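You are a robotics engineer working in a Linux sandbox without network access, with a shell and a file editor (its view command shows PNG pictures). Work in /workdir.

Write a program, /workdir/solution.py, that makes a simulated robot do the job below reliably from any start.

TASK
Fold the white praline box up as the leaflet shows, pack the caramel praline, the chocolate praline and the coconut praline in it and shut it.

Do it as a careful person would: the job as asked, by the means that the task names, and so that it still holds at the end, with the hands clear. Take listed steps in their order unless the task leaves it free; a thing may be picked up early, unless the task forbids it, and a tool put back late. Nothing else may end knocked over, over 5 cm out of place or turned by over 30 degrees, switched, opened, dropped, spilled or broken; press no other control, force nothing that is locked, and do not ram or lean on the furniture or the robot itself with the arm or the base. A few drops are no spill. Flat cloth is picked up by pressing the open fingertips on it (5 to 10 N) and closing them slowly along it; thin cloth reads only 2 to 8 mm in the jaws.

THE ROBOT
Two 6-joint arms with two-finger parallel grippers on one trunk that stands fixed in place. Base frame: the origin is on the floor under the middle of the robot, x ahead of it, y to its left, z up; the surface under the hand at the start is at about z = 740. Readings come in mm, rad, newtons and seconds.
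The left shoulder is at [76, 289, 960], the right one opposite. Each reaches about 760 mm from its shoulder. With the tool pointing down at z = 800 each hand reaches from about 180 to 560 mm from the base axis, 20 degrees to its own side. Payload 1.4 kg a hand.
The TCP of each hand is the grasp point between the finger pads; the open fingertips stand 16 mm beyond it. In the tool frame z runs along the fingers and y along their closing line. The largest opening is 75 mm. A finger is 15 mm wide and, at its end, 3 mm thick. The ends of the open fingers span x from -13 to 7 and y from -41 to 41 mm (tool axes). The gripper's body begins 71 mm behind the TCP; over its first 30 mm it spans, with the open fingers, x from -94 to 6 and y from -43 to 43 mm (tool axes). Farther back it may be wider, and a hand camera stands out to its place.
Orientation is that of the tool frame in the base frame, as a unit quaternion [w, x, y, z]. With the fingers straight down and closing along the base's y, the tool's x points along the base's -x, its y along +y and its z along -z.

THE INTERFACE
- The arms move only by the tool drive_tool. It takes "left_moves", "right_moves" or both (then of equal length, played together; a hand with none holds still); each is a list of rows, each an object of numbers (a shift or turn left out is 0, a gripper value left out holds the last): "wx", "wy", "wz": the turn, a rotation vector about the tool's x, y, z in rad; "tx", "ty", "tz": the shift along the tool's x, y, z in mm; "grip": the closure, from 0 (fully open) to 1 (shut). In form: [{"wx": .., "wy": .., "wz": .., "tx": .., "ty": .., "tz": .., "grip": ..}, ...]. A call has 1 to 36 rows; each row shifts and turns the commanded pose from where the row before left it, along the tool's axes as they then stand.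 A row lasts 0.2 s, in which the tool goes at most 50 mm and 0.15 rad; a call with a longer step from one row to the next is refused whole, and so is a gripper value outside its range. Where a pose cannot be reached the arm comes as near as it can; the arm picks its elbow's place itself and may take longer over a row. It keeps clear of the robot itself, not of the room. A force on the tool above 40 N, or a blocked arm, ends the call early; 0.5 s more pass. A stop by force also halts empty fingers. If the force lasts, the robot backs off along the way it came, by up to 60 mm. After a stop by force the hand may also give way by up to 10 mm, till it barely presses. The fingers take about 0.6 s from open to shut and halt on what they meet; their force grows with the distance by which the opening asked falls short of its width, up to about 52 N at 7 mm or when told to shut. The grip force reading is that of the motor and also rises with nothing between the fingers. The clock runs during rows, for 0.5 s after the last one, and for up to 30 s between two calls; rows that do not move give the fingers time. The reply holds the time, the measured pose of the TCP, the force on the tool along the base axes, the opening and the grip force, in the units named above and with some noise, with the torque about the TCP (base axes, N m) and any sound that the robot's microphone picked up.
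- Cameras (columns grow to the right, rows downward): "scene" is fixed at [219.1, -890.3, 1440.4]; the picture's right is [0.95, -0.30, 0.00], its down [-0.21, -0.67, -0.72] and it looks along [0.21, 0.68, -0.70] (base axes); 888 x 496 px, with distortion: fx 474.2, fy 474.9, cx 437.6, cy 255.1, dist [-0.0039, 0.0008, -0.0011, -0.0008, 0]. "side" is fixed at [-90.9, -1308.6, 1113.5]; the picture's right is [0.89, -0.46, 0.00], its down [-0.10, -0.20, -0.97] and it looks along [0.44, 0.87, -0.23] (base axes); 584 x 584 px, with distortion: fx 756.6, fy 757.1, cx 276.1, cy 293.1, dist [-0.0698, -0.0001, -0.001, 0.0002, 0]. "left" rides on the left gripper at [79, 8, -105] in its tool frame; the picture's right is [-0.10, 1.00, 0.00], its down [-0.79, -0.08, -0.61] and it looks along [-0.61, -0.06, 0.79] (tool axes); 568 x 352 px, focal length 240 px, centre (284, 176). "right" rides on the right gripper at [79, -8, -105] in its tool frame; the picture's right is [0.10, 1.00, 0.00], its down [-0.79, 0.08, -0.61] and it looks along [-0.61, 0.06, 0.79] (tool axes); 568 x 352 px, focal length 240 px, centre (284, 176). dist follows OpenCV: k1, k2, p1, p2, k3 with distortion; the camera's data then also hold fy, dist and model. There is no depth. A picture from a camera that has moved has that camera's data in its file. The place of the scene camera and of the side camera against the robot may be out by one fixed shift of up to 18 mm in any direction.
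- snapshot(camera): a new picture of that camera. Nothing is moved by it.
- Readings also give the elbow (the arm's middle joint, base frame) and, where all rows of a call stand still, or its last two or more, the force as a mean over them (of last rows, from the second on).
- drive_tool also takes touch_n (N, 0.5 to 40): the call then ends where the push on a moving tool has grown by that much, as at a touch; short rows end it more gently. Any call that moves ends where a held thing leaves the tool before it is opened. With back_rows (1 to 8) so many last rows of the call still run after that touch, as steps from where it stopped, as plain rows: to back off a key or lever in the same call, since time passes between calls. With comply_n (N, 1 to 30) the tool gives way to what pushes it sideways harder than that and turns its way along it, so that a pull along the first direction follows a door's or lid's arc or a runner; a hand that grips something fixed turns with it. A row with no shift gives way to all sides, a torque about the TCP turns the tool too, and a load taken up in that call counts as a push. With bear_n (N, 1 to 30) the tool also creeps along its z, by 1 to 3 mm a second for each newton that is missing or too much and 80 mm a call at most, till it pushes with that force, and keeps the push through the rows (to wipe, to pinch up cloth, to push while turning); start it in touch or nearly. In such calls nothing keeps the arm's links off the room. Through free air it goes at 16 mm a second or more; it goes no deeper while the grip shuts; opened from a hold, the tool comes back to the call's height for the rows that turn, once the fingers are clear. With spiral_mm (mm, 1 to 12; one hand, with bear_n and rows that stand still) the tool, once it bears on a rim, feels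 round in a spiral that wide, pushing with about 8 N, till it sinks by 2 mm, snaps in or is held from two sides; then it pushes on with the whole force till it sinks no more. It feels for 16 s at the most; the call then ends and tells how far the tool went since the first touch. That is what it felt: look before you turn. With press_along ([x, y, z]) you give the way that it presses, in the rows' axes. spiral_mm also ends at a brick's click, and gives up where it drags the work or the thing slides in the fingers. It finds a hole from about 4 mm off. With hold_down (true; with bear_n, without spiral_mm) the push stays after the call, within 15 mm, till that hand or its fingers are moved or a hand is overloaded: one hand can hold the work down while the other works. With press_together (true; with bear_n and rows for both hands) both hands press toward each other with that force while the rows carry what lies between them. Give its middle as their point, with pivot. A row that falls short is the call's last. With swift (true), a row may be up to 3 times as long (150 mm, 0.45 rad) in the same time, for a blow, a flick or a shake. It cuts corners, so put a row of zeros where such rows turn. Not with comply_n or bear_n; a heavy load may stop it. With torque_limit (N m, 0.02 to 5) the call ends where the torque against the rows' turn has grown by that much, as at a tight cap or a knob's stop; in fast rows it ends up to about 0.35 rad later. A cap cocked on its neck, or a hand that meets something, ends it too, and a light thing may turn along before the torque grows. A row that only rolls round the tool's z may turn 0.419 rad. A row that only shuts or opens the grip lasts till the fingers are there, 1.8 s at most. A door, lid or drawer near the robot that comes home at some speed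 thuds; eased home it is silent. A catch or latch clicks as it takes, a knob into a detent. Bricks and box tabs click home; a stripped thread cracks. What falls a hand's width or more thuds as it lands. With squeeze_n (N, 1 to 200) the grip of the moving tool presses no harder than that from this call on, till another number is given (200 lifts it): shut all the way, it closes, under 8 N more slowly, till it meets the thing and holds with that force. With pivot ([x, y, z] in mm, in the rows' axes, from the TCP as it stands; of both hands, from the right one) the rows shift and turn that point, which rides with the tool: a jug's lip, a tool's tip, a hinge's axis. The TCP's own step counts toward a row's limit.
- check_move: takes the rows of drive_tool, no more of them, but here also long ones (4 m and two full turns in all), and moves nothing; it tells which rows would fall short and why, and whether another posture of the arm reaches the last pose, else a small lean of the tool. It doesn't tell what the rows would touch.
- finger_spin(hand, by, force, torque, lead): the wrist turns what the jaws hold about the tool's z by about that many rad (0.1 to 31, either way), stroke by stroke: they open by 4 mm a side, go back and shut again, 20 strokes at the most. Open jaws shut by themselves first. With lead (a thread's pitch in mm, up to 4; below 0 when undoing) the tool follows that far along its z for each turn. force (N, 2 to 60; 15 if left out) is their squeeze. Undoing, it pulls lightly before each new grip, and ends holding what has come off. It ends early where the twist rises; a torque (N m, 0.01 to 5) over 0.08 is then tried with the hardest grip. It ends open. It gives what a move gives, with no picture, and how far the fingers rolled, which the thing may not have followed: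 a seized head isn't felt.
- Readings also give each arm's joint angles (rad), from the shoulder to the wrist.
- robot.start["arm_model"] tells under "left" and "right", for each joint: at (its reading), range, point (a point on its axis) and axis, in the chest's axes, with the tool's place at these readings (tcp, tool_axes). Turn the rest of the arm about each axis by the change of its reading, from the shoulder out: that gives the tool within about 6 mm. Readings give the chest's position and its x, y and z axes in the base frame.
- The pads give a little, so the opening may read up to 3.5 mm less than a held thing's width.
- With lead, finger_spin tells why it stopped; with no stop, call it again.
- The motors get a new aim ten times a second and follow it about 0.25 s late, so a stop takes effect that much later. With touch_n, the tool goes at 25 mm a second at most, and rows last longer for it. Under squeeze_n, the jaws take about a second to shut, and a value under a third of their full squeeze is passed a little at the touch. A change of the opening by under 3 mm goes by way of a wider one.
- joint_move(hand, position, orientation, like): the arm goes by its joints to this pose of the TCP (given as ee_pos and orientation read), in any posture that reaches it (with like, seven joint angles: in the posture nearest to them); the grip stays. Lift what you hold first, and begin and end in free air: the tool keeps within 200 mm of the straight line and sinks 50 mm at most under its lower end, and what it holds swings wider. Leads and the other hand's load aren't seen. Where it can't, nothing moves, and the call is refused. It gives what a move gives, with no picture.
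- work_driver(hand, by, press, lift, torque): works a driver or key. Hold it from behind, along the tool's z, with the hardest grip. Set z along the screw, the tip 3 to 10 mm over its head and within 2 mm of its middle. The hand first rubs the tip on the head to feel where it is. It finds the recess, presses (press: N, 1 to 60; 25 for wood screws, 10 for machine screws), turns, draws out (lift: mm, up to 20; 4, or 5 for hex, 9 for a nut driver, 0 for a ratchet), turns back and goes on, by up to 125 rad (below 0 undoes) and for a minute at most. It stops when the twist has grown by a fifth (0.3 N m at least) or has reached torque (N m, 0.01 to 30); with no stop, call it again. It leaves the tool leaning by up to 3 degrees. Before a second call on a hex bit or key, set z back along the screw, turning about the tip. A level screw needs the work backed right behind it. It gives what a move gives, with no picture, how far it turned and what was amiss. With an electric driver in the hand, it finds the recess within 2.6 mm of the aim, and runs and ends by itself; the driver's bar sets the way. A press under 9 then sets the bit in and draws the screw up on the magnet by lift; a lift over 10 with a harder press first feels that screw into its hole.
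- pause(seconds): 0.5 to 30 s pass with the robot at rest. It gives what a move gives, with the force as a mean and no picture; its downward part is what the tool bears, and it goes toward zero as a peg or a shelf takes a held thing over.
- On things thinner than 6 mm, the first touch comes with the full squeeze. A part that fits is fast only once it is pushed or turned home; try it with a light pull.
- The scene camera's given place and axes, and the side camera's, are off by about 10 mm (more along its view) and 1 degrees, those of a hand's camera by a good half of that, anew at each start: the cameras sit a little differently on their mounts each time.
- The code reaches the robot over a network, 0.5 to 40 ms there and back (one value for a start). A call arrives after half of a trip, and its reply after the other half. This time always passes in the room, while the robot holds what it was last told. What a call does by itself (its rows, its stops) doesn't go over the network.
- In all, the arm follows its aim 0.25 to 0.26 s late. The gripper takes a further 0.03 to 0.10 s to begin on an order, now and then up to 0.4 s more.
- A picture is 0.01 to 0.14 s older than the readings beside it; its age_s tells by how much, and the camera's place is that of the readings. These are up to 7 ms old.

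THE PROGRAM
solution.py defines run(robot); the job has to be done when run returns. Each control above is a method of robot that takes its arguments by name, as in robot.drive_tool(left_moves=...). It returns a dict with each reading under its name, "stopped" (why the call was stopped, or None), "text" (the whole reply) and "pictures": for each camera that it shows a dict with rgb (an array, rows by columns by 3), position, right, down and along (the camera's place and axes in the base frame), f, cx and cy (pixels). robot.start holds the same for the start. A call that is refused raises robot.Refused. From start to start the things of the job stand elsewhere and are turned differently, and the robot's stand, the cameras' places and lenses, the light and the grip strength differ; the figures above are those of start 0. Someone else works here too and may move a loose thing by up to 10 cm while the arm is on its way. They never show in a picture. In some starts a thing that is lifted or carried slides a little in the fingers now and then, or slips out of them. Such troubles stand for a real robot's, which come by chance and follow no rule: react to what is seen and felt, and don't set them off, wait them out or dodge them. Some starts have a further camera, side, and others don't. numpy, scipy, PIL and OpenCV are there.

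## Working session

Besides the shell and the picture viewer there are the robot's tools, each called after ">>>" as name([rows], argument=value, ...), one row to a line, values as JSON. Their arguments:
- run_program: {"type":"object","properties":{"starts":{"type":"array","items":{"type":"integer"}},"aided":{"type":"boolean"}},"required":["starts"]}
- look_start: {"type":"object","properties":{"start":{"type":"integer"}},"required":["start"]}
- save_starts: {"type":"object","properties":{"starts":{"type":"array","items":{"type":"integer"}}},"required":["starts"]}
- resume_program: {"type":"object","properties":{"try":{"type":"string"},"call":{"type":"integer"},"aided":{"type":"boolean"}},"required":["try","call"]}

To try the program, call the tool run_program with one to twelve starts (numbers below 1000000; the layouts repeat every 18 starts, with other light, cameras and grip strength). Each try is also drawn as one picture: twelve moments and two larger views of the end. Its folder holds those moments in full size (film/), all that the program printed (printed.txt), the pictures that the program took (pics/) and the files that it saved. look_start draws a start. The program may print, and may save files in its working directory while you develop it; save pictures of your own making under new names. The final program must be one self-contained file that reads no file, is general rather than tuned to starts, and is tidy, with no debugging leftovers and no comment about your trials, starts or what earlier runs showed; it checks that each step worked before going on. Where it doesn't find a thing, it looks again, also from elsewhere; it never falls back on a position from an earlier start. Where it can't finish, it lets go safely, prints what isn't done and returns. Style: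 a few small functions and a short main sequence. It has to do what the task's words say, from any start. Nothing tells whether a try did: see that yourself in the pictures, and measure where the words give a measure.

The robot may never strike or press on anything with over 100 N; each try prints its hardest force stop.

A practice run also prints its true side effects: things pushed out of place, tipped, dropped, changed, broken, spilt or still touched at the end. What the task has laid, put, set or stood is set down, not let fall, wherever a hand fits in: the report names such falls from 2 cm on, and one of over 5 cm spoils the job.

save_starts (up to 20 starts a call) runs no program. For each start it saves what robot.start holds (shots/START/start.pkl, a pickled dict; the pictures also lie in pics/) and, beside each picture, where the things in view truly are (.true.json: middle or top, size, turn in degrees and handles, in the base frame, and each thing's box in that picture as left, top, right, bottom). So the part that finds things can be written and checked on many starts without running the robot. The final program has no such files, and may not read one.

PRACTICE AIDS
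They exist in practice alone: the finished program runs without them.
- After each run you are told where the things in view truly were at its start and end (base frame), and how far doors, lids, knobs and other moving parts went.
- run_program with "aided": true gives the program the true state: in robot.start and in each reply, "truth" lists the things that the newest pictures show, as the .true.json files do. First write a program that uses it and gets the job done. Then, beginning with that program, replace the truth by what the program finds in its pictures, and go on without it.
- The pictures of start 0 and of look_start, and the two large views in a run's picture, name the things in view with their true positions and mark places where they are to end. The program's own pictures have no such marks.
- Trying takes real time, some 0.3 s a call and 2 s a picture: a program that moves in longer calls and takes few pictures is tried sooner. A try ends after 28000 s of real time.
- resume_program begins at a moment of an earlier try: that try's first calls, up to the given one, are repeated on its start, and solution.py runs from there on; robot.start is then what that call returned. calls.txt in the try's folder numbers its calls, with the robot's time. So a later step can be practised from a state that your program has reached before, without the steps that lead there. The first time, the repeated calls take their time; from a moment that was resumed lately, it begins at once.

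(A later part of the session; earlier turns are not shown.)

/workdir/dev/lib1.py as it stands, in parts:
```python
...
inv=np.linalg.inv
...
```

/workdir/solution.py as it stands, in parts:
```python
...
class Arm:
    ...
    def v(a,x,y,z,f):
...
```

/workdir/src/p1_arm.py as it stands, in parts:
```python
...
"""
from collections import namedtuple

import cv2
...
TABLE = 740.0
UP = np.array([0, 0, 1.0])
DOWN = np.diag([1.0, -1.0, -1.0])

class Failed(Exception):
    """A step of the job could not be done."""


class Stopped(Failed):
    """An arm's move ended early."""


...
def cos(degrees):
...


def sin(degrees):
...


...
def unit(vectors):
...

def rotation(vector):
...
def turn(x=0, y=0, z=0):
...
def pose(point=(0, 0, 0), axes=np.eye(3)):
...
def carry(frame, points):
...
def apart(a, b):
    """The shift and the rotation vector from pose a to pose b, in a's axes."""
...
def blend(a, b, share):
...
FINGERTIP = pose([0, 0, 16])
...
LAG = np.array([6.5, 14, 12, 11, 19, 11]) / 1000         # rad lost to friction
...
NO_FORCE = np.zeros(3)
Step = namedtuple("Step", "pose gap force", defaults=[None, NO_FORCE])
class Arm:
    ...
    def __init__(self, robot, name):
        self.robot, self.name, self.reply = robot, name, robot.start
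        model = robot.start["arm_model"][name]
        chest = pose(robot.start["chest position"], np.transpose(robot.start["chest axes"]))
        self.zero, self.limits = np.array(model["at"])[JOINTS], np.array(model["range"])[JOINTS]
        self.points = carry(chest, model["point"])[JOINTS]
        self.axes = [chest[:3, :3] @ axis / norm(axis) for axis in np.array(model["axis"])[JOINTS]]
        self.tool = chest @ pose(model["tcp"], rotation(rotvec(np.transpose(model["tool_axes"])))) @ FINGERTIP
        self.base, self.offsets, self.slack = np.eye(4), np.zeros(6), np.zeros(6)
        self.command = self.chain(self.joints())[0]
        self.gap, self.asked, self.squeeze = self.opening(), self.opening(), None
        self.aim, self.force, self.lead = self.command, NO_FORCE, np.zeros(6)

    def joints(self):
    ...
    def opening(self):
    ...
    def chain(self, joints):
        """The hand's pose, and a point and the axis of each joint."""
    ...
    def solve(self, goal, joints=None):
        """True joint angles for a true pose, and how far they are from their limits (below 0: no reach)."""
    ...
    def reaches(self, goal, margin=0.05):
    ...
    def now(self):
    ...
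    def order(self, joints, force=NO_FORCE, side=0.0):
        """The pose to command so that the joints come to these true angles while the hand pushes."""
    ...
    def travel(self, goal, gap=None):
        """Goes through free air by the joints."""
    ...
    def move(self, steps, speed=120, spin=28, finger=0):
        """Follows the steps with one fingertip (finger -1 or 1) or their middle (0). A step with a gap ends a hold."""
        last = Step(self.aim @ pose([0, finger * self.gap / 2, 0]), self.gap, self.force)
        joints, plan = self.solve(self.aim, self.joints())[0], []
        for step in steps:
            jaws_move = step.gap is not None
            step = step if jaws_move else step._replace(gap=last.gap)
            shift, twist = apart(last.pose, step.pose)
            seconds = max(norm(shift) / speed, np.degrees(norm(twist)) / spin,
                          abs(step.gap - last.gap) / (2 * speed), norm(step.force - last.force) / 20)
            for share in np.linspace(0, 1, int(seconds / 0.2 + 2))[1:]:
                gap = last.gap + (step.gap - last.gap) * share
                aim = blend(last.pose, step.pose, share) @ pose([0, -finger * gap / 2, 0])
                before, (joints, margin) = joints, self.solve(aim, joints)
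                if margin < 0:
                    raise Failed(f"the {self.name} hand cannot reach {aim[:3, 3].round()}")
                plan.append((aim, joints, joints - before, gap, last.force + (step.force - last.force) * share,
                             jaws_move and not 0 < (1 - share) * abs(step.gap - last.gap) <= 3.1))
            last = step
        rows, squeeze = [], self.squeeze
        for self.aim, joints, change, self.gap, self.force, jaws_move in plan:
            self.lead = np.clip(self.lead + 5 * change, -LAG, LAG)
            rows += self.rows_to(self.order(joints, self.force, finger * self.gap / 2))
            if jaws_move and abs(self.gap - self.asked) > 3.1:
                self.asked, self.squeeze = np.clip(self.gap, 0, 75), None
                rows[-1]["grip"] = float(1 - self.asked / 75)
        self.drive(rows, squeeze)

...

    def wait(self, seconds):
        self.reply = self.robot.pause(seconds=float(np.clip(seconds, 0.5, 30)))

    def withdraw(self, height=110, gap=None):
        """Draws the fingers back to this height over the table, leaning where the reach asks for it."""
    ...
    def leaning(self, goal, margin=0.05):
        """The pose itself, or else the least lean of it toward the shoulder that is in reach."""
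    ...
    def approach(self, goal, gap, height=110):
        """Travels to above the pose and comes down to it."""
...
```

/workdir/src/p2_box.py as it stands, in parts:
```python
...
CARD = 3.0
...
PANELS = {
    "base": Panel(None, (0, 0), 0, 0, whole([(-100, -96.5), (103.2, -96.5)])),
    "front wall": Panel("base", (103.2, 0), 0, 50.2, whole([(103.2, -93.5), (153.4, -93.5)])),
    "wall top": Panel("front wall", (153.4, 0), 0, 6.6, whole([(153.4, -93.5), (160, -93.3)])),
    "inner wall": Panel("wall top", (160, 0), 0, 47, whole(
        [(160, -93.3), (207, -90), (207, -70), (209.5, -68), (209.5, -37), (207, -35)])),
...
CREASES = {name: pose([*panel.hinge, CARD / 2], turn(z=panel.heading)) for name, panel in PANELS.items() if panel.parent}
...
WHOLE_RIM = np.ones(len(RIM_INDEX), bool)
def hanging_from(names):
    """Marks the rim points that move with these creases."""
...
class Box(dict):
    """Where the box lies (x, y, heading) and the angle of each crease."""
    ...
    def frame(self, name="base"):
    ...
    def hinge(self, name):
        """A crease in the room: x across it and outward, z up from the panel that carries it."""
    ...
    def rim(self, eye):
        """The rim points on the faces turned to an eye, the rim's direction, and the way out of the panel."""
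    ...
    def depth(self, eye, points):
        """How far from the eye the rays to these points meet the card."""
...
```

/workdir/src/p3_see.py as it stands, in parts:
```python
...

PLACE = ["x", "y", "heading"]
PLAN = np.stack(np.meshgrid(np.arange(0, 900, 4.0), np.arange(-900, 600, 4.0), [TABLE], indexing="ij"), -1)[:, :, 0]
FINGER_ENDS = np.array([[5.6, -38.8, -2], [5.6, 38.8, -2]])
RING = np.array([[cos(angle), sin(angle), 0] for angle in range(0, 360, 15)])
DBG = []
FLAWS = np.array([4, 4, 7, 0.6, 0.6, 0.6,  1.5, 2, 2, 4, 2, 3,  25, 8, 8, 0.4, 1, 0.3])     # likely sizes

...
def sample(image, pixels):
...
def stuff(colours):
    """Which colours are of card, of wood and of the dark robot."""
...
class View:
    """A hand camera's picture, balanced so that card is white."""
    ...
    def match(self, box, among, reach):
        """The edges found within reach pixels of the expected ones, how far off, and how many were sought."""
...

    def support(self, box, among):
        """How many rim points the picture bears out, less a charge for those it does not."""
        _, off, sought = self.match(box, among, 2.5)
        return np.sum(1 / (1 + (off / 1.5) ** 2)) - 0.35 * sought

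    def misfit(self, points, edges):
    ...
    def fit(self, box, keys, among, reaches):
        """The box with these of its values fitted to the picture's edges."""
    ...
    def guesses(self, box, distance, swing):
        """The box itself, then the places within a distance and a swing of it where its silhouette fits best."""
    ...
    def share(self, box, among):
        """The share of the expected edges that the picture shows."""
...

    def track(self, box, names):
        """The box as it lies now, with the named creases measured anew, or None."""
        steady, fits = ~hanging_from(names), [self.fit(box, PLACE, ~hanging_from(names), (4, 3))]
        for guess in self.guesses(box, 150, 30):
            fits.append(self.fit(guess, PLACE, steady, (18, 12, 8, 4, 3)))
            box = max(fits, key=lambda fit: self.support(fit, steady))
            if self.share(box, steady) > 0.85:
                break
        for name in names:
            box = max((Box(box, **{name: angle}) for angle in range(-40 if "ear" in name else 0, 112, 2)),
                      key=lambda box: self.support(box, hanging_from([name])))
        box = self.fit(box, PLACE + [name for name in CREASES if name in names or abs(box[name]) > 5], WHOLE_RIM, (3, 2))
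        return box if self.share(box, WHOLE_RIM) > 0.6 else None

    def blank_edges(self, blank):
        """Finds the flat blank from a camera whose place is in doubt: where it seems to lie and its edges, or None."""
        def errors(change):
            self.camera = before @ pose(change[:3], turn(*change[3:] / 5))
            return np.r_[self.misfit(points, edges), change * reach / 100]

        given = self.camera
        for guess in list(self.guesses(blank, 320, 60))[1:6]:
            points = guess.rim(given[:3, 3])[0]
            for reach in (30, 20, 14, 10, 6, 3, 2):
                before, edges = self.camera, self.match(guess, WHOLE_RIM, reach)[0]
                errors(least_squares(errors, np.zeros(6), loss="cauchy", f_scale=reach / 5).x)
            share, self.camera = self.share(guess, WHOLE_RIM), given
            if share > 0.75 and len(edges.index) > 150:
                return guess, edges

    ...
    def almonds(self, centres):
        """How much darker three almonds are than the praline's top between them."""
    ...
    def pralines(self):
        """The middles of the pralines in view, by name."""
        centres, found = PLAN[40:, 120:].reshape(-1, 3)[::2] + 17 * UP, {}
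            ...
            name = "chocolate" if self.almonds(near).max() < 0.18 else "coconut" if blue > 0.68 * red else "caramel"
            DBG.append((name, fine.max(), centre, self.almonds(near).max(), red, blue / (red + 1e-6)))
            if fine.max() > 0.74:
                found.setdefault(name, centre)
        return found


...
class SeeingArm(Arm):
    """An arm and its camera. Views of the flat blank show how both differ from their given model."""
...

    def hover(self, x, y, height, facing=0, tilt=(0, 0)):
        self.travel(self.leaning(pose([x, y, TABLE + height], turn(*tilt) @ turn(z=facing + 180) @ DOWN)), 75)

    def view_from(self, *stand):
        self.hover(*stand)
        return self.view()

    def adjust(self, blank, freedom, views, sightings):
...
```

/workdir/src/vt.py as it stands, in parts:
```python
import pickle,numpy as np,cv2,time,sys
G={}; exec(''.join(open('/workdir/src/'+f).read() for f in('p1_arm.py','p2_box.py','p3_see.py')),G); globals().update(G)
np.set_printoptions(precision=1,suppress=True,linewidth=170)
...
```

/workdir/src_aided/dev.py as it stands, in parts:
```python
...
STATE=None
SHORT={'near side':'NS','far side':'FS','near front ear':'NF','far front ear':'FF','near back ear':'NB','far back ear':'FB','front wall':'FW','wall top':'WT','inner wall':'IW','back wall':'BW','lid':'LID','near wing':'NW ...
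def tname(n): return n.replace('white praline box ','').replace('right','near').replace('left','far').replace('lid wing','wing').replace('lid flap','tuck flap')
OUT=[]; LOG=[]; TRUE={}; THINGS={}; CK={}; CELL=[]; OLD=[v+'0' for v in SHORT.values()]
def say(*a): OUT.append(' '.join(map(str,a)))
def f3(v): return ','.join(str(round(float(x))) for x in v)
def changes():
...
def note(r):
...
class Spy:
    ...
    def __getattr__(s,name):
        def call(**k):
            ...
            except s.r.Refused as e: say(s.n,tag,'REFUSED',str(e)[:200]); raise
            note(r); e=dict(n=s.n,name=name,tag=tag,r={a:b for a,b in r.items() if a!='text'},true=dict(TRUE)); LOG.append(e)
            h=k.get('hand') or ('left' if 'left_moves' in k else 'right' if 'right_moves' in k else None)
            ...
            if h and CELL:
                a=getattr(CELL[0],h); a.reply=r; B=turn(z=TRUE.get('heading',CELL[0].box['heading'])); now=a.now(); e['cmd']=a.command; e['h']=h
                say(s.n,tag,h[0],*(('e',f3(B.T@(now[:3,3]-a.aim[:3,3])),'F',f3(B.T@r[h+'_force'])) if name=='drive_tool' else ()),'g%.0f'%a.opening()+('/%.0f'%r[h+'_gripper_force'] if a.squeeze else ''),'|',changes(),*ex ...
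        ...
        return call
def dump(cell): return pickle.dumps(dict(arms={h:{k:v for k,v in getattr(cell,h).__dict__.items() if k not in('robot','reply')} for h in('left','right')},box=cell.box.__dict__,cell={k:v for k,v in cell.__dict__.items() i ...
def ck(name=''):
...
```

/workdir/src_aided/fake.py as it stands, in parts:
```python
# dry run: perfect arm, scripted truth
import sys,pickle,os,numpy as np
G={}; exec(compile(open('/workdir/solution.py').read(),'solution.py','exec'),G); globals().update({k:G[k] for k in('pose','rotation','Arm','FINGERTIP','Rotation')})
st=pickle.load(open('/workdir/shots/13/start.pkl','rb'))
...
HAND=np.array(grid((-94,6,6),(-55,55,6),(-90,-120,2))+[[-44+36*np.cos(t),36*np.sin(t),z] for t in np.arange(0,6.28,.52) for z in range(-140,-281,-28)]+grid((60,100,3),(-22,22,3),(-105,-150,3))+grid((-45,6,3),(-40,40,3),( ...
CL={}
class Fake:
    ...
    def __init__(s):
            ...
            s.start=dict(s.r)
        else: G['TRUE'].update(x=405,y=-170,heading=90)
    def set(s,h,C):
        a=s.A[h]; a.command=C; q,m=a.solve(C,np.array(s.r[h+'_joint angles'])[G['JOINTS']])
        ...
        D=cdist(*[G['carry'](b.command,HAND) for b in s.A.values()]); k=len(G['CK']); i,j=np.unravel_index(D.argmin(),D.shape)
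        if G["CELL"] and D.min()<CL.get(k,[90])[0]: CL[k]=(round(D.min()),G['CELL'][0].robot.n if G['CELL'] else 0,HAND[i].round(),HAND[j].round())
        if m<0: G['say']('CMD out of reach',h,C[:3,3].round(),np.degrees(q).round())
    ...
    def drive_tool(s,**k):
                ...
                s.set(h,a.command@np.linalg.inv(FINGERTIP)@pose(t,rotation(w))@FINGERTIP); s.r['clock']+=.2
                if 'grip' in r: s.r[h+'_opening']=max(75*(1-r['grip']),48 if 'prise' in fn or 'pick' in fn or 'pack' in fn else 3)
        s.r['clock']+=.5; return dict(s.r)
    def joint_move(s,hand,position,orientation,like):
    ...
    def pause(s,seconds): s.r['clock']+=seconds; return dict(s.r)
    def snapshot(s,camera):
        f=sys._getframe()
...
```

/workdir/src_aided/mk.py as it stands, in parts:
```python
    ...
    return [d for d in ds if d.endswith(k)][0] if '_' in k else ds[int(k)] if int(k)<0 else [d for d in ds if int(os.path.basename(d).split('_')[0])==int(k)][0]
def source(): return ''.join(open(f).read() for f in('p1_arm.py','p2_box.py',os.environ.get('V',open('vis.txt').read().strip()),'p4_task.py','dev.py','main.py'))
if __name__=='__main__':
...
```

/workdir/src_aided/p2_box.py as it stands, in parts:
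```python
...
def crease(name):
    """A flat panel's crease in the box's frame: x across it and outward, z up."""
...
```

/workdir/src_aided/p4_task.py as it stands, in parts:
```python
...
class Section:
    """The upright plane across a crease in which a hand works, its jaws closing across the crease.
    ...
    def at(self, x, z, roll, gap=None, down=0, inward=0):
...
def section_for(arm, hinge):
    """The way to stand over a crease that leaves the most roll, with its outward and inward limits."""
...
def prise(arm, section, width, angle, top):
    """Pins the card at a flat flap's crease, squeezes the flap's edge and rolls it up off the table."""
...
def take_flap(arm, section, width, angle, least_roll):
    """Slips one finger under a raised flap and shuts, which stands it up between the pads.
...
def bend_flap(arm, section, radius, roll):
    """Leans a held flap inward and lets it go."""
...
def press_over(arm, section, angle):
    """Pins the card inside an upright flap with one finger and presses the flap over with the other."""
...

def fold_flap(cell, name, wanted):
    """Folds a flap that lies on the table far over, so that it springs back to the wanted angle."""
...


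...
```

```bash
cd /workdir/src; python3 - <<'E'
a=open('p1_arm.py').read()
a=a.replace("from collections import namedtuple\n","import re\nfrom collections import namedtuple\nfrom contextlib import contextmanager\nfrom itertools import product\n")
a=a.replace('''class Failed(Exception):
    """A step of the job could not be done."""


class Stopped(Failed):
    """An arm's move ended early."""
''','''class Failed(Exception):
    """A move, a grip or a whole step of the job did not work."""
''')
i,j=a.index("        rows, squeeze = [], self.squeeze"),a.index("    def wait(self")
a=a[:i]+'''        orders, squeeze = [], self.squeeze
        for self.aim, joints, change, self.gap, self.force, jaws_move in plan:
            self.lead, grip = np.clip(self.lead + 5 * change, -LAG, LAG), {}
            if jaws_move and abs(self.gap - self.asked) > 3.1:
                self.asked, self.squeeze = np.clip(self.gap, 0, 75), None
                grip = {"grip": float(1 - self.asked / 75)}
            orders.append((self.order(joints, self.force, finger * self.gap / 2), grip))
        self.drive(orders, squeeze)

    def row_toward(self, command):
        """The next row on the way to a command, and whether it gets there."""
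        start = self.command @ inv(FINGERTIP)
        shift, twist = apart(start, command @ inv(FINGERTIP))
        count = int(max(norm(shift) / 48, norm(twist) / 0.14)) + 1
        self.command = start @ pose(shift / count, rotation(twist / count)) @ FINGERTIP
        return dict(zip(("tx", "ty", "tz", "wx", "wy", "wz"), (np.r_[shift, twist] / count).tolist())), count == 1

    def drive(self, orders, squeeze):
        """Sends the orders. Card that only brushes out from between the fingers stops a call, but not the move."""
        while orders:
            rows, left = [], []
            while orders and len(rows) < 36:
                row, there = self.row_toward(orders[0][0])
                rows.append(row | orders[0][1])
                left.append(orders)
                orders = orders[there:]
            self.take(self.robot.drive_tool(**{self.name + "_moves": rows}, squeeze_n=squeeze or 200))
            stop = self.reply["stopped"] or ("out of reach" if "out of reach" in self.reply["text"] else "")
            if stop:
                self.command = self.chain(self.joints())[0]
                if "left the tool" in stop and not (self.squeeze and f"({self.name} hand)" in stop):
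                    orders = left[min(int(re.search(r"\\d+", stop + " 36")[0]), len(left)) - 1]
                    continue
                self.aim, self.gap, self.force, self.lead, orders = self.now(), self.opening(), NO_FORCE, np.zeros(6), []
                if "left the tool" not in stop:
                    raise Failed(f"the {self.name} arm: {stop}")
        if self.squeeze:
            self.gap = self.opening()

    def take(self, reply):
        self.reply, self.clicks = reply, self.clicks + reply["text"].count("click")

    def shut(self, squeeze=200, finger=0):
        """Squeezes the jaws while one finger, or their middle, stays in place. Gives the width held."""
        before, self.squeeze, self.asked = self.gap, squeeze, 0
        self.drive([(self.command, {"grip": 1.0})] + [(self.command, {})] * 4, squeeze)
        self.aim = self.aim @ pose([0, finger * (before - self.gap) / 2, 0])
        return self.gap

'''+a[j:]
a=a.replace("(np.r_[shift, twist] / count).tolist()","(np.r_[shift, twist] / count).round(7).tolist()")
a=a.replace("        self.reply = self.robot.pause(seconds=float(np.clip(seconds, 0.5, 30)))","        self.take(self.robot.pause(seconds=seconds))")
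a=a.replace("self.robot, self.name, self.reply = robot, name, robot.start","self.robot, self.name, self.reply, self.clicks = robot, name, robot.start, 0")
open('p1_arm.py','w').write(a)

s=open('p3_see.py').read()
s=s.replace("DBG = []\n","").replace("            DBG.append((name, fine.max(), centre, self.almonds(near).max(), red, blue / (red + 1e-6)))\n","")
s=s.replace('''            if fine.max() > 0.74:
                found.setdefault(name, centre)
''','''            on_wood = stuff(self.colours(centre - 8 * UP + 39 * RING[None]))[1].mean() > 0.75
            if fine.max() > 0.76:
                found.setdefault(name, centre - 9 * UP * on_wood)
''')
s=s.replace('''    def support(self, box, among):
        """How many rim points the picture bears out, less a charge for those it does not."""
        _, off, sought = self.match(box, among, 2.5)
        return np.sum(1 / (1 + (off / 1.5) ** 2)) - 0.35 * sought
''','''    def support(self, box, among, reach=2.5):
        """How many rim points the picture bears out, less a charge for those it does not."""
        _, off, sought = self.match(box, among, reach)
        return np.sum(1 / (1 + (off / (0.6 * reach)) ** 2)) - 0.35 * sought
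''')
i,j=s.index("    def track("),s.index("    def blank_edges")
s=s[:i]+'''    def track(self, box, names):
        """The box as it lies now, with the named creases measured anew, or None."""
        steady = ~hanging_from(names)
        fits = [self.with_angles(self.fit(box, PLACE, steady, (5, 3)), names)]
        for guess in self.guesses(box, 150, 30):
            fits.append(self.fit(guess, PLACE, steady, (18, 12, 8, 4, 3)))
            box = max(fits, key=lambda fit: self.support(fit, steady) + 3 * (fit is fits[0]))
            if self.share(box, steady) > 0.75:
                break
        box = box if box is fits[0] else self.with_angles(box, names)
        box = self.fit(box, PLACE + [name for name in CREASES if name in names or abs(box[name]) > 5], WHOLE_RIM, (4, 2))
        return box if self.share(box, WHOLE_RIM) > 0.55 else None

    def with_angles(self, box, names):
        """The box with the angles of the named creases that fit the picture best."""
        moving, step = hanging_from(names), 3 * len(names)
        ranges = [range(-42 if "ear" in name else 0, 133 if name == "inner wall" else 112, step) for name in names]
        scanned = sorted((Box(box, **dict(zip(names, angles))) for angles in product(*ranges)),
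                         key=lambda box: -self.support(box, moving, step))
        fits = (self.fit(box, names, moving, (step + 2, 3)) for box in scanned[:step] + [box])
        return max(fits, key=lambda fit: self.support(fit, WHOLE_RIM))

'''+s[j:]
s=s.replace('''    def hover(self, x, y, height, facing=0, tilt=(0, 0)):
        self.travel(self.leaning(pose([x, y, TABLE + height], turn(*tilt) @ turn(z=facing + 180) @ DOWN)), 75)

    def view_from(self, *stand):
        self.hover(*stand)
        return self.view()
''','''    def stand(self, x, y, height, facing=0, tilt=(0, 0)):
        return self.leaning(pose([x, y, TABLE + height], turn(*tilt) @ turn(z=facing + 180) @ DOWN))

    def view_from(self, *stand):
        self.travel(self.stand(*stand), 75)
        return self.view()

    def park(self):
        self.travel(self.stand(330, 330 if self.name == "left" else -450, 200))
''')
s+='''

# x, y, height, the way the camera faces and the hand's tilt; the left hand's x and y count from the box
RIGHT_STANDS = [(330, -230, 270, 0), (370, -20, 230, 90), (380, -340, 280, 90), (380, -200, 250, -90),
                (470, -350, 110, -90, (0, -30)), (310, -150, 120, -90), (380, -450, 130, 0, (-15, -20)),
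                (380, -60, 130, 0, (20, 0)), (470, -260, 120, 90), (320, -300, 120, 90, (0, 25))]
LEFT_STANDS = [(-20, 190, 230, -90), (-60, 170, 220, 0), (-20, 260, 200, -45), (0, 180, 110, -90, (-25, 0)),
               (-70, 170, 110, 0, (0, -15)), (40, 250, 130, 30, (0, -20)), (-50, 400, 220, 0, (-10, 0))]
PRALINE_STANDS = [(390, 190, 260, 0), (290, 190, 240, 0), (490, 190, 220, 0, (0, -18)), (450, 60, 230, 70), (420, 330, 230, -70)]


class Cell:
    """The two arms and what they have seen of the table, the box and the pralines."""

    def __init__(self, robot):
        self.left, self.right = SeeingArm(robot, "left"), SeeingArm(robot, "right")
        self.box, self.edge, self.room, self.pralines = None, None, None, {}

    def calibrate(self, arm, stands):
        """Looks at the flat blank from all the stands; again, a little aside, if the views disagree."""
        for aside in (0, 20, -20):
            views = [arm.view_from(x, y + aside, *rest) for x, y, *rest in stands]
            unseen = Box(dict.fromkeys(CREASES, 0.0), x=WORK_X, y=WORK_Y, heading=90)
            if blank := arm.calibrate(self.box or unseen, bool(self.box), views):
                self.box = blank
                return views
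        raise Failed(f"the {arm.name} camera does not find the flat blank")

    def survey(self):
        """Finds the blank, the table's near edge, and for each spot the room to the next other thing."""
        self.left.park()
        colours = np.array([view.colours(PLAN) for view in self.calibrate(self.right, RIGHT_STANDS)[:4]])
        colours = np.ma.median(np.ma.array(colours, mask=np.stack([stuff(colours)[2]] * 3, -1)), 0)
        blank = np.isfinite(self.box.depth(1e5 * UP, PLAN.reshape(-1, 3))).reshape(PLAN.shape[:2])
        colours[cv2.dilate(np.uint8(blank), np.ones((7, 7))) > 0] = np.ma.masked
        x, y = PLAN[:, 0, 0], PLAN[0, :, 1]
        grey = np.ma.median((colours[..., 2] / colours[..., 0])[:, abs(y - WORK_Y) < 400], 1).filled(0) > 0.68
        self.edge = x[grey & (x < self.box["x"])].max(initial=150)
        taken = np.float32((colours[..., 2].filled(0) > 0.55) & (x[:, None] > self.edge + 12))
        taken = (cv2.medianBlur(taken, 3) > 0) & (cv2.blur(taken, (25, 25)) > 0.1)
        self.room = 4 * cv2.distanceTransform(np.uint8(~taken), cv2.DIST_L2, 5)

    def free_place(self, x, y, nearer):
        """The box set square, as close to (x, y) as the other things leave room; it may come so much nearer."""
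        def cost(box):
            room = sample(self.room, (box.rim(1e5 * UP)[0][None, :, 1::-1] - PLAN[0, 0, 1::-1]) / 4).min()
            return np.hypot(box["x"] - x, box["y"] - y) + 8 * max(28 - room, 0)

        return min((Box(self.box, x=x + dx, y=other, heading=90)
                    for dx in range(-nearer, 6, 5) for other in range(WORK_Y - 60, y + 41, 5)), key=cost)

    def look(self, arm, *names, height=140):
        """Measures the box's place and the named creases anew, from above the last of them and along it."""
        spot = carry(self.box.hinge(names[-1]), [20, 0, 0])
        if arm.aim[2, 3] < TABLE + height - 85:
            arm.withdraw(height - 60)
        for higher, turned in ((0, 90), (40, 0), (100, 60)):
            facing = (self.box["heading"] + PANELS[names[-1]].heading + turned + 45) % 180 - 45
            if facing > 45 and (arm.aim[1, 0] > 0 or facing > 105 or arm is self.left):
                facing -= 180
            view = arm.view_from(spot[0] - 35 * cos(facing), spot[1] - 35 * sin(facing), min(height + higher, 290), facing)
            if box := view.track(self.box, names):
                self.box.update(box)
                return self.box
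        raise Failed(f"the {names[-1]} cannot be made out")

    def find(self, name):
        """The middle of a praline: looks where it was last seen, then over the left of the table and into the box."""
        last = [(self.pralines[name][0] - 20, self.pralines[name][1], 170)] if name in self.pralines else []
        for x, y, *rest in last + PRALINE_STANDS + [(self.box["x"] - 25, self.box["y"] + 40, 230)]:
            seen = self.left.view_from(min(x, 520), y, *rest).pralines()
            self.pralines.update(seen)
            if name in seen:
                return seen[name]
        raise Failed(f"the {name} praline is not to be seen")
'''
s=s.replace('PLACE = ["x", "y", "heading"]\n','PLACE = ["x", "y", "heading"]\nWORK_X, WORK_Y = 400, -200      # where the right hand reaches all round the box\n')
open('p3_see.py','w').write(s)

t=open('p4_task.py').read()
head=t[:t.index("def fold_flap(")]
open('p4_task.py','w').write(head+'''@contextmanager
def recovering(arm):
    """Lets go and draws back if the enclosed moves fail, so that they can be tried again."""
    try:
        yield
    except Failed as trouble:
        print("Trying again:", trouble)
        let_go(arm)


def let_go(arm, height=90):
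    """Opens the jaws a little and lifts the hand; by the joints if a straight lift is stopped."""
    try:
        arm.move([Step(arm.aim, min(arm.opening() + 14, 75))])
        arm.withdraw(height)
    except Failed:
        arm.travel(arm.leaning(pose(max(TABLE + height - arm.aim[2, 3], 30) * UP) @ arm.aim, 0.15))


def angles_below(cell, name, least, tries):
    """Yields a crease's angle for as long as it is seen to be too small."""
    while (angle := cell.look(cell.right, name)[name]) < least:
        if (tries := tries - 1) < 0:
            raise Failed(f"the {name} stays at {angle:.0f} degrees")
        yield max(angle, 0)


def fold_flap(cell, name, wanted):
    """Folds a flap that lies on the table far over, so that it springs back to the wanted angle."""
    arm, width, over = cell.right, PANELS[name].width, (wanted + 4) / 0.6
    for angle in angles_below(cell, name, wanted - 5, 11):
        section, least, most = section_for(arm, cell.box.hinge(name))
        with recovering(arm):
            if angle < 24:
                prise(arm, section, width, angle, most)
            elif angle < 62:
                bend_flap(arm, section, take_flap(arm, section, width, angle, least)[1], min(over - 90, 36))
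                over += 4
            else:
                press_over(arm, section, min(over, 172))
                over += 5


def lies_at(box, goal, within):
    return np.hypot(box["x"] - goal["x"], box["y"] - goal["y"]) < within and abs(box["heading"] - goal["heading"]) < within / 3.5


def slide_blank(cell, x):
    """Drags and turns the flat blank by pressing on it. The fingers slip a little, so they go farther."""
    arm, goal, down = cell.right, cell.free_place(x, WORK_Y, 70), -12 * UP
    for _ in range(7):
        if lies_at(cell.look(arm, "back wall", height=200), goal, 16):
            return
        start, end = (box.frame() @ pose([-75, 0, CARD], turn(z=90) @ DOWN) for box in (cell.box, goal))
        start, end = arm.leaning(start, 0.1), arm.leaning(blend(start, end, 1.15), 0.1)
        push = down + 5 * unit(end[:3, 3] - start[:3, 3])
        with recovering(arm):
            arm.approach(pose(15 * UP) @ start, 70, 60)
            arm.move([Step(start), Step(start, force=down), Step(start, force=push), Step(end, force=push),
                      Step(end, force=down / 2), Step(pose(60 * UP) @ end)], 55, 15)
    raise Failed("the blank does not slide")


def shift_box(cell, x, y, nearer=10):
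    """Slides the box over the table by its far side."""
    arm, goal = cell.right, cell.free_place(x, y, nearer)
    for _ in range(4):
        if lies_at(cell.box, goal, 12) or lies_at(cell.look(arm, "far side"), goal, 13):
            return
        section, least, _ = section_for(arm, cell.box.hinge("far side") @ pose([0, -25, 0]))
        with recovering(arm):
            _, radius = take_flap(arm, section, PANELS["far side"].width, cell.box["far side"], least)
            held = section.at(0, radius + 1, 0).pose
            arm.move([Step(held), Step(goal.frame() @ inv(cell.box.frame()) @ held)], 80, 20)
            arm.move([Step(arm.aim, 40)])
            cell.box.update({key: goal[key] for key in PLACE})
            arm.withdraw(85)
        cell.look(arm, "far side")
    raise Failed("the box does not slide")


def hold_down(arm, point, heading, lean, newtons):
    """Presses on the card with both fingertips, the hand leaning toward the heading."""
    spots = [pose(point, turn(z=heading) @ turn(y=lean) @ turn(z=flip) @ DOWN) for flip in (0, 180)]
    spot = max(spots, key=lambda spot: arm.solve(spot)[1])
    arm.approach(pose(15 * UP) @ spot, 36, 90)
    arm.move([Step(spot), Step(spot, force=newtons * (spot[:3, 2] - 2 * UP) / 3)], 50)


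def release(arm, height=90):
    arm.move([Step(arm.aim)])
    arm.withdraw(height)


def twist_ear(arm, box, name, folded):
    """Takes an ear from above and twists it round its upright crease."""
    panel = PANELS[name]
    end, side = np.sign(panel.hinge)
    corner = box.frame() @ pose([*panel.hinge, 29], turn(z=panel.heading))
    axes = turn(y=-22) @ turn(z=180) @ DOWN if side > 0 else DOWN

    def holding(angle):
        return corner @ pose(axes=turn(z=-end * side * angle)) @ pose([40, 0, 0], axes)

    first = next((angle for angle in range(int(box[name]), folded, 3) if arm.reaches(holding(angle), 0.08)), 90)
    start = pose(carry(box.frame(name) @ CREASES[name], [40, 28 * end * side, 0]), holding(first)[:3, :3])
    arm.approach(pose(34 * UP) @ start, 36, 75)
    arm.move([Step(start), Step(holding(first), 3)], 60)
    if not 1 < arm.shut() < 7:
        raise Failed(f"the {name} is not between the fingers")
    arm.move([Step(holding(angle)) for angle in np.linspace(first, folded, 10)], spin=38)
    arm.wait(5)
    arm.move([Step(holding(angle)) for angle in np.linspace(folded, 90, 4)], spin=38)
    arm.move([Step(arm.aim, 30)])
    arm.withdraw(85)


def fold_sides(cell):
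    """A flap is prised up with its crease on the table, so the box is shifted to suit each."""
    slide_blank(cell, WORK_X - 5)
    cell.right.park()
    cell.calibrate(cell.left, [(cell.box["x"] + x, cell.box["y"] + y, *rest) for x, y, *rest in LEFT_STANDS])
    cell.left.park()
    ck("calibrated")
    fold_flap(cell, "far side", 93)
    ck("far side")
    shift_box(cell, np.clip(cell.edge + 110, WORK_X, 440), WORK_Y)
    fold_flap(cell, "near side", 93)


def fold_ears(cell):
    """The left hand holds the blank down while the right turns the ears in."""
    shift_box(cell, np.clip(cell.edge + 85, WORK_X, 420), WORK_Y)
    for side, sign in (("far", 1), ("near", -1)):
        hold_down(cell.left, carry(cell.box.frame(), [188, 66 * sign, CARD]), cell.box["heading"] + 5 + 25 * sign, 35, 11)
        for name in (f"{side} front ear", f"{side} back ear"):
            for _ in angles_below(cell, name, 68, 4):
                with recovering(cell.right):
                    twist_ear(cell.right, cell.box, name, 150)
        release(cell.left)
    cell.left.park()


# the three creases' angles, the fingertip's radius, the hand's roll, its force down and inward
CREASE_TOP = [(70, 0, 30, 11, -22, 0, 2), (90, 5, 35, 11, -22, 2, 4), (90, 35, 42, 11, -22, 9, 6),
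              (90, 65, 45, 11, -22, 12, 4), (90, 92, 48, 11, -20, 14, 4)]
ROLL_DOWN = [(90, 55, 33, 14, -25, 0, 3), (90, 55, 33, 41, -30, 0, 3), (90, 80, 36, 41, -25, 3, 1),
             (90, 85, 53, 41, -8, 2, 1), (90, 85, 65, 41, 6, 1, 0), (90, 76, 90, 41, 4, 0, -2), (90, 64, 116, 41, 0, 0, -2)]


def on_inner_wall(wall, top, inner, radius, off=0):
    """Where a fingertip touches the inner wall's outer face, in the front wall's section."""
    face = wall + top + inner
    return sum(length * np.array([cos(angle), sin(angle)]) for length, angle in (
        (50.2, wall), (6.6, wall + top), (radius, face), (off + np.interp(face, (90, 200), (4, 1.5)), face - 90)))


def front_section(arm, box):
    for lean in range(0, 41, 4):
        section = Section(box.hinge("front wall") @ pose([0, 45, 0]), 1, -lean)
        if all(arm.reaches(section.at(*place).pose) for place in ((-30, 95, -22), (-30, 18, 8), (-10, 10, 12))):
            break
    return section


def raise_front(arm, section, box):
    """Lifts the inner wall's edge with the fingertips, and the front wall with it."""
    edge = on_inner_wall(box["front wall"], box["wall top"], box["inner wall"], 47, -4)
    arm.approach(section.at(*edge + [15, 10], -22).pose, 0, 115)
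    arm.move([section.at(edge[0] + off, max(edge[1] - 9, 1), -22) for off in (15, 1)], 40)
    arm.move([section.at(*on_inner_wall(wall, 8, inner, 38), -22, None, down, inward) for wall, inner, down, inward in (
        (8, 34, -0.5, 1), (25, 40, -0.5, 1.5), (45, 40, 0, 2), (65, 40, 0, 2), (90, 40, 1, 3))], 40)
    arm.wait(3)
    arm.move([section.at(*on_inner_wall(wall, 0, 25, 38), -22) for wall in (70, 40)] + [section.at(75, 120, -22)], 80)
    box.update({"front wall": 48, "inner wall": 23})


def follow(arm, section, stroke, least_gap):
    """One finger follows the inner wall while the other stays behind the front wall."""
    steps = []
    for *place, roll, down, inward in stroke:
        x, z = on_inner_wall(*place)
        gap = (1.5 - x) / cos(roll) if roll < 0 else (1.5 - x) * cos(roll) + (50 - z) * sin(roll)
        steps.append(section.at(x, z, roll, max(gap, least_gap), down, inward))
    for step in steps:
        arm.move([step], 25, finger=-1)


def roll_over(arm, section, box):
    """Rolls the inner wall down over the ears. Pushing close to its crease first folds the wall top too."""
    if box["wall top"] + box["inner wall"] < 65:
        start = on_inner_wall(box["front wall"], box["wall top"], box["inner wall"], 11, 15)
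        arm.approach(section.at(*start + [20, 10], -22).pose, 26, 115)
        arm.move([section.at(*start, -22)], finger=-1)
        follow(arm, section, CREASE_TOP, 19)
        arm.wait(2)
        follow(arm, section, ROLL_DOWN, 0)
    else:
        arm.approach(section.at(35, 60, -30).pose, 55, 115)
        arm.move([section.at(55, 25, -30), section.at(25, 36, -30), section.at(2, 42, -30, inward=3)], 40, finger=1)
        follow(arm, section, ROLL_DOWN[2:], 0)
    box.update({"wall top": 52, "inner wall": 62})


def pinch_home(arm, section):
    """Pinches the double wall and rocks it, pressing down, till both tabs click into their slots."""
    arm.shut(30)
    x, z = section.place(arm, -1)
    for roll, newtons in ((0, 14), (4, 14), (7, 14), (10, 18), (3, 22), (-6, 22), (10, 22)):
        arm.move([section.at(x, z - 2, roll, None, newtons)], finger=-1)
        if arm.clicks >= 2:
            break
    arm.move([section.at(x, z - 2, 5, None, 4)], finger=-1)
    arm.move([Step(arm.aim, 40)])
    arm.withdraw(90)


def fold_front(cell):
    """The right hand holds the base down while the left folds the front wall up and locks its inner wall."""
    left, right, box = cell.left, cell.right, cell.box
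    for angle in angles_below(cell, "inner wall", 13, 5):
        with recovering(right):
            prise(right, Section(box.hinge("inner wall") @ pose([0, 30, 0]), 1), PANELS["inner wall"].width, angle, 36)
    shift_box(cell, np.clip(cell.edge + 80, WORK_X, 420), BOTH_HANDS_Y, 30)
    ck("inner wall lifted")
    hold_down(right, carry(box.frame(), [-50, 25, CARD]), box["heading"] + 170, 28, 16)
    left.clicks = 0
    for _ in range(7):
        section = front_section(left, cell.look(left, "front wall", "inner wall", height=150))
        with recovering(left):
            if box["front wall"] < 28:
                raise_front(left, section, box)
            else:
                roll_over(left, section, box)
                pinch_home(left, section)
        if left.clicks:
            break
    release(right)
    left.park()
    if not left.clicks:
        raise Failed("the inner wall's tabs do not click home")
    box.update(dict.fromkeys(("front wall", "wall top", "inner wall", "near side", "far side", "near front ear", "far front ear"), 90))
    ck("clicked")
    hold_down(right, carry(cell.look(right, "front wall").frame(), [96, 0, 53]), box["heading"], 0, 30)
    right.wait(3)
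    release(right)
    if cell.look(right, "front wall")["front wall"] < 80:
        raise Failed("the front wall has sprung open")


def fold_lid_flaps(cell):
    """The tuck flap is left short of square, so that it will press on the front wall and hold the lid."""
    shift_box(cell, WORK_X, BOTH_HANDS_Y, 50)
    fold_flap(cell, "far wing", 95)
    ck("far wing")
    shift_box(cell, np.clip(cell.edge + 105, WORK_X, 440), BOTH_HANDS_Y)
    fold_flap(cell, "near wing", 95)
    ck("near wing")
    fold_flap(cell, "tuck flap", 54)
    shift_box(cell, np.clip(cell.edge + 80, WORK_X, 420), BOTH_HANDS_Y, 30)


# ---------------------------------------------------------------- packing

SPOTS = {"caramel": (-33, 36), "chocolate": (40, -36), "coconut": (42, 38)}
CARRY_HEIGHT = TABLE + 75


def grip_pose(arm, point, least_lean, others):
    """A pose for a praline at this point, and its lean. The jaws stay level and clear of the other pralines."""
    out = point - arm.points[0]
    for lean in range(least_lean, 60, 3):
        grips = [pose(point, turn(z=np.degrees(np.arctan2(out[1], out[0])) + swing) @ turn(y=-lean) @ turn(z=180) @ DOWN)
                 for swing in (0, 15, -15, 30, -30, 45, -45)]
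        grips = [grip for grip in grips if arm.reaches(grip, 0.03) and arm.reaches(drawn_back(grip), 0.03)]
        if grips:
            return max(grips, key=lambda grip: min([55] + [norm(carry(grip, [0, y, 0]) - other)
                                                          for y in (-40, 40) for other in others])), lean
    raise Failed(f"the {arm.name} hand cannot reach {point.round()}")


def drawn_back(grip):
    rise = CARRY_HEIGHT - grip[2, 3]
    return pose([*-0.6 * rise * grip[:2, 2], rise]) @ grip


def check_held(arm, name):
    if not 38 < arm.opening() < 60:
        raise Failed(f"the {name} praline is not in the fingers")


def transfer(cell, name, target):
    """Picks a praline up and sets it down at the target. A steeply leaning hand sees too little for a last look."""
    arm, point = cell.left, cell.pralines[name]
    others = [other for key, other in cell.pralines.items() if key != name]
    in_box = abs(carry(inv(cell.box.frame()), point)[:2]).max() < 95
    low = np.r_[point[:2], target[2] if in_box else point[2] - 3.5]
    grip, lean = grip_pose(arm, low, grip_pose(arm, target, 0, others)[1], others)
    place, _ = grip_pose(arm, target, min(lean, 24), others)
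    arm.travel(drawn_back(grip), 75)
    if lean < 28 and norm(arm.view().pralines().get(name, point) - point) > 12:
        raise Failed(f"the {name} praline has been moved")
    arm.move([Step(pose(20 * UP) @ grip), Step(grip), Step(grip, 60)], 70)
    arm.shut(12)
    for steps, speed in (([pose(20 * UP) @ grip, drawn_back(grip)], 70), ([drawn_back(place)], 150), ([pose(20 * UP) @ place, place], 60)):
        check_held(arm, name)
        arm.move([Step(step) for step in steps], speed)
    arm.move([Step(place, force=-2 * UP)])
    arm.move([Step(place, 66), Step(pose(20 * UP) @ place), Step(drawn_back(place))], 70)
    cell.pralines[name] = target
    arm.withdraw(120)


def pack(cell):
    cell.right.park()
    for name, spot in SPOTS.items():
        target, tries = carry(cell.look(cell.left, "front wall", height=170).frame(), [*spot, CARD + 4]), 6
        while norm((cell.find(name) - target)[:2]) > 25:
            if (tries := tries - 1) < 0:
                raise Failed(f"the {name} praline is not in the box")
            with recovering(cell.left):
                transfer(cell, name, target)


# ---------------------------------------------------------------- shutting

# the lid's angle, the fingertip's radius on it and the hand's roll
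PUSH_OVER = [(10, 160, -25), (20, 145, -25), (30, 130, -28), (40, 115, -31), (50, 105, -34), (60, 100, -37), (68, 100, -40)]


def on_lid(wall, lid, radius, off=0):
    """A point by the lid's outer face, in the back wall's section."""
    return sum(length * np.array([cos(angle), sin(angle)])
               for length, angle in ((50, wall), (radius, wall + lid), (off, wall + lid - 90)))


def back_up(arm, box):
    """Sets the fingertips against the front wall, so that the box cannot slide away."""
    front = Section(box.hinge("front wall"), 1)
    arm.approach(front.at(22, 34, -40).pose, 0, 110)
    arm.move([front.at(5, 28, -40)], 40)


def lift_lid(arm, box):
    """Raises the lid by its tuck flap, so that it stays off the table."""
    def holding(angle):
        short = np.interp(angle, (0, 30), (0, 28))
        return section.at(*on_lid(angle, 0, 192.5 + radius * sin(short), -radius * cos(short)), angle - short)

    section, flap = Section(box.hinge("back wall"), -1, 24), Box(box, **{"back wall": 0, "lid": 0}).hinge("tuck flap")
    flap[:3, 3] = box.hinge("tuck flap")[:3, 3]
    flap[2, 3] = max(flap[2, 3], TABLE + 3.5)
    radius = take_flap(arm, Section(flap, -1, 24), PANELS["tuck flap"].width, box["tuck flap"], -12)[1] + 2
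    angles = [angle for angle in range(0, 85, 4) if angle < 60 or arm.reaches(holding(angle).pose)]
    arm.move([holding(angle) for angle in angles])
    arm.wait(4)
    arm.move([holding(angle) for angle in angles[::-1] if angle >= 32])
    arm.move([Step(arm.aim, 60), Step(arm.leaning(arm.aim @ pose([0, 0, -45])))])


def swing_lid(arm, box):
    """Pushes the raised lid over from behind till its wings are between the sides."""
    section, wall, lid = Section(box.hinge("back wall"), -1, 14), box["back wall"], box["lid"]
    if wall + lid < 80:
        corner = on_lid(wall, lid, 194)
        arm.travel(arm.leaning(section.at(*corner + [50, 80], -10).pose), 0)
        arm.move([section.at(*corner + [35, -25], -25)])
        arm.move([section.at(*on_lid(angle, lid, 194) + [-6, -25], -25) for angle in np.linspace(wall, 88 - lid, 8)], 80)
    else:
        arm.travel(arm.leaning(section.at(*on_lid(wall, lid, 130, 60), -30).pose), 0)
    arm.move([section.at(*on_lid(90, angle, radius, 3), roll) for angle, radius, roll in PUSH_OVER
              if angle >= min(wall + lid - 90, 68)], 70)


def tuck_in(left, right, box):
    """One left finger holds the lid down while the other folds the tuck flap in behind the front wall."""
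    front, back = Section(box.hinge("front wall"), 1), Section(box.hinge("back wall"), -1, 14)

    def touches(rise, tuck=90):
        corner = np.array([-205 + 192.5 * cos(rise), 50 + 192.5 * sin(rise)])
        return [corner + length * np.array([cos(angle), sin(angle)]) + 2 * np.array([-sin(angle), cos(angle)])
                for length, angle in ((-17, rise), (28, rise - tuck))]

    def fork(rise, tuck, push=0):
        on_top, on_flap = touches(rise, tuck)
        x, z = on_flap - on_top
        return front.at(*on_top, np.degrees(np.arctan2(z, x)), np.hypot(x, z), 0, push)

    free = np.clip(box["tuck flap"], 45, 70)
    left.move([front.at(50, 40, -40), front.at(50, 120, -30), Step(left.leaning(front.at(-15, 160, -21).pose), 42)])
    left.move([fork(17, free)], 50, finger=-1)
    right.move([back.at(-85, 120, -40), back.at(25, 85, -35), back.at(18, 36, -30)])
    right.move([back.at(4, 36, -30, inward=1.5)], 30)
    left.move([fork(17, tuck, push) for tuck, push in zip(np.linspace(free, 104, 4), (2, 3, 4, 4))], 20, 15, -1)
    left.move([fork(9, 100, 4)], 25, 15, -1)
    ck("tucked")
    left.move([front.at(*touches(8)[0], -25), front.at(*touches(4)[0], -20, down=1)], 25, finger=-1)
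    left.move([front.at(-30, 85, -22), front.at(-40, 75, -22, 0)], 60)
    left.move([front.at(-40, 52, -22, down=2), front.at(-40, 49, -22, down=7)], 25)
    left.wait(6)
    left.move([front.at(-40, 52, -22), front.at(-30, 90, -25)], 60)
    right.move([back.at(30, 45, -30), back.at(50, 110, -20)])


def shut_lid(cell):
    left, right, box = cell.left, cell.right, cell.box
    for _ in range(6):
        left.park()
        cell.look(right, "back wall", "lid", height=270)
        raised = box["back wall"] + box["lid"]
        if raised > 174:
            return
        with recovering(left), recovering(right):
            back_up(left, box)
            if raised < 16:
                lift_lid(right, cell.look(right, "tuck flap"))
                ck("lid lifted")
            else:
                swing_lid(right, box)
                tuck_in(left, right, box)
                box.update({"back wall": 90, "lid": 90})
        let_go(left, 120)
    raise Failed("the lid does not stay shut")


STEPS = {"find the blank": Cell.survey, "fold the sides up": fold_sides, "turn the ears in": fold_ears,
         "fold and lock the front wall": fold_front, "fold the lid's wings and tuck flap": fold_lid_flaps,
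         "pack the pralines": pack, "shut the lid": shut_lid}
''')
s=open('p3_see.py').read()
s=s.replace("reaches all round the box\n","reaches all round the box\nBOTH_HANDS_Y = -130             # where the left hand reaches into it too\n")
open('p3_see.py','w').write(s)
E
echo p3_see.py > vis.txt
cat > main.py <<'E'
def main(cell):
    for k,(n,f) in enumerate(STEPS.items()):
        if FIRST<=k<=LAST: f(cell); ck(f'stage {k} done')
    if LAST>6: cell.right.park(); cell.right.wait(5); cell.left.robot.snapshot(camera='scene')
E
python3 - <<'E'
d=open('/workdir/src/dev.py').read()
d=d[:d.index("def dump(cell)")]
d=d.replace("B=turn(z=TRUE.get('heading',CELL[0].box['heading']))","B=turn(z=90)")
d=d.replace("e=dict(n=s.n,name=name,tag=tag,r={a:b for a,b in r.items() if a!='text'},true=dict(TRUE))","e=dict(n=s.n,name=name,tag=tag,r={a:b for a,b in r.items() if a not in('text','truth')},true=dict(TRUE),fresh=[tname(t['name']) for t in r.get('truth',[])])")
d+='''def dump(cell): return pickle.dumps(dict(arms={h:{k:v for k,v in getattr(cell,h).__dict__.items() if k not in('robot','reply')} for h in('left','right')},box=dict(cell.box or {}),cell={k:(np.uint8(np.clip(v,0,255)) if k=='room' and v is not None else v) for k,v in cell.__dict__.items() if k not in('left','right','box')},TRUE=TRUE,THINGS=THINGS,n=cell.left.robot.n))
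def ck(name=''):
    c=CELL[0]; n=c.left.robot.n; CK[n]=dump(c); say('== ck',n,name,'t=%.0f'%max(c.left.reply['clock'],c.right.reply['clock']),'cpu %.0f'%time.process_time())
_track,_cal,_pral,_free=View.track,SeeingArm.calibrate,View.pralines,Cell.free_place
def track(v,box,names):
    t=time.process_time(); b=_track(v,box,names); LOG[-1].update(prior=dict(box),names=names,camera=v.camera,fit=b and dict(b))
    say(LOG[-1]['n'],'LOOK',*([f"{SHORT[n]}{b[n]:.0f}"+(f"({TRUE.get(n,0):.0f}{'' if n in LOG[-1]['fresh'] else '?'})" if TRUE else '') for n in names]+['at',f3([b[k]-TRUE.get(k,0) for k in PLACE]),'sh%.2f'%v.share(b,WHOLE_RIM)] if b else [names,'NONE']),'%.0fs'%(time.process_time()-t)); return b
def calibrate(a,blank,known,views):
    b=_cal(a,blank,known,views); say('CAL',a.name,bool(b),np.round(a.flaws*FLAWS,1).tolist(),b and [round(float(v.share(b,WHOLE_RIM)),2) for v in views]); return b
def pralines(v):
    p=_pral(v); LOG[-1].update(camera=v.camera); say(LOG[-1]['n'],'PRAL',*[n[:3]+' '+f3(c) for n,c in p.items()]); return p
def free_place(c,*a):
    b=_free(c,*a); say('FREE',f3(a),'edge',c.edge,'->',f3([b['x'],b['y']])); return b
View.track,SeeingArm.calibrate,View.pralines,Cell.free_place=track,calibrate,pralines,free_place
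def print(*a): say('PRINT',*a)
def run(robot):
    spy=Spy(robot)
    try:
        if STATE:
            S=pickle.loads(base64.b64decode(STATE)); cell=Cell.__new__(Cell); cell.box=Box(S['box']); cell.__dict__.update(S['cell']); cell.room=np.float32(cell.room); TRUE.update(S['TRUE']); THINGS.update(S['THINGS']); spy.n=S['n']
            first=robot.start if 'clock' in robot.start else spy.pause(seconds=0.5)
            for h in('left','right'):
                a=SeeingArm.__new__(SeeingArm); a.__dict__.update(S['arms'][h],robot=spy,reply=first); setattr(cell,h,a)
        else: cell=Cell(spy)
        note(robot.start); changes(); LOG.append(dict(n=spy.n,name='start',tag='',r=robot.start,true=dict(TRUE))); CELL.append(cell); main(cell)
    except Exception: say('EXC',traceback.format_exc().split('\\n')[-2],[f"{f.name}:{f.lineno}" for f in traceback.extract_tb(sys.exc_info()[2])])
    finally:
        if CELL: ck('end')
        pickle.dump(LOG,open('log.pkl','wb')); pickle.dump(CK,open('ck.pkl','wb')); open('out.txt','w').write('\\n'.join(OUT)+'\\n')
'''
open('/workdir/src/dev.py','w').write(d)
f=open('/workdir/src/fake.py').read()
f=f.replace("G['CELL'][0].robot.n if G['CELL'] else 0,HAND[i].round(),HAND[j].round())","[f.name for f in traceback.extract_stack() if 'solution' in f.filename][3:5],h)").replace("import sys,","import traceback,sys,")
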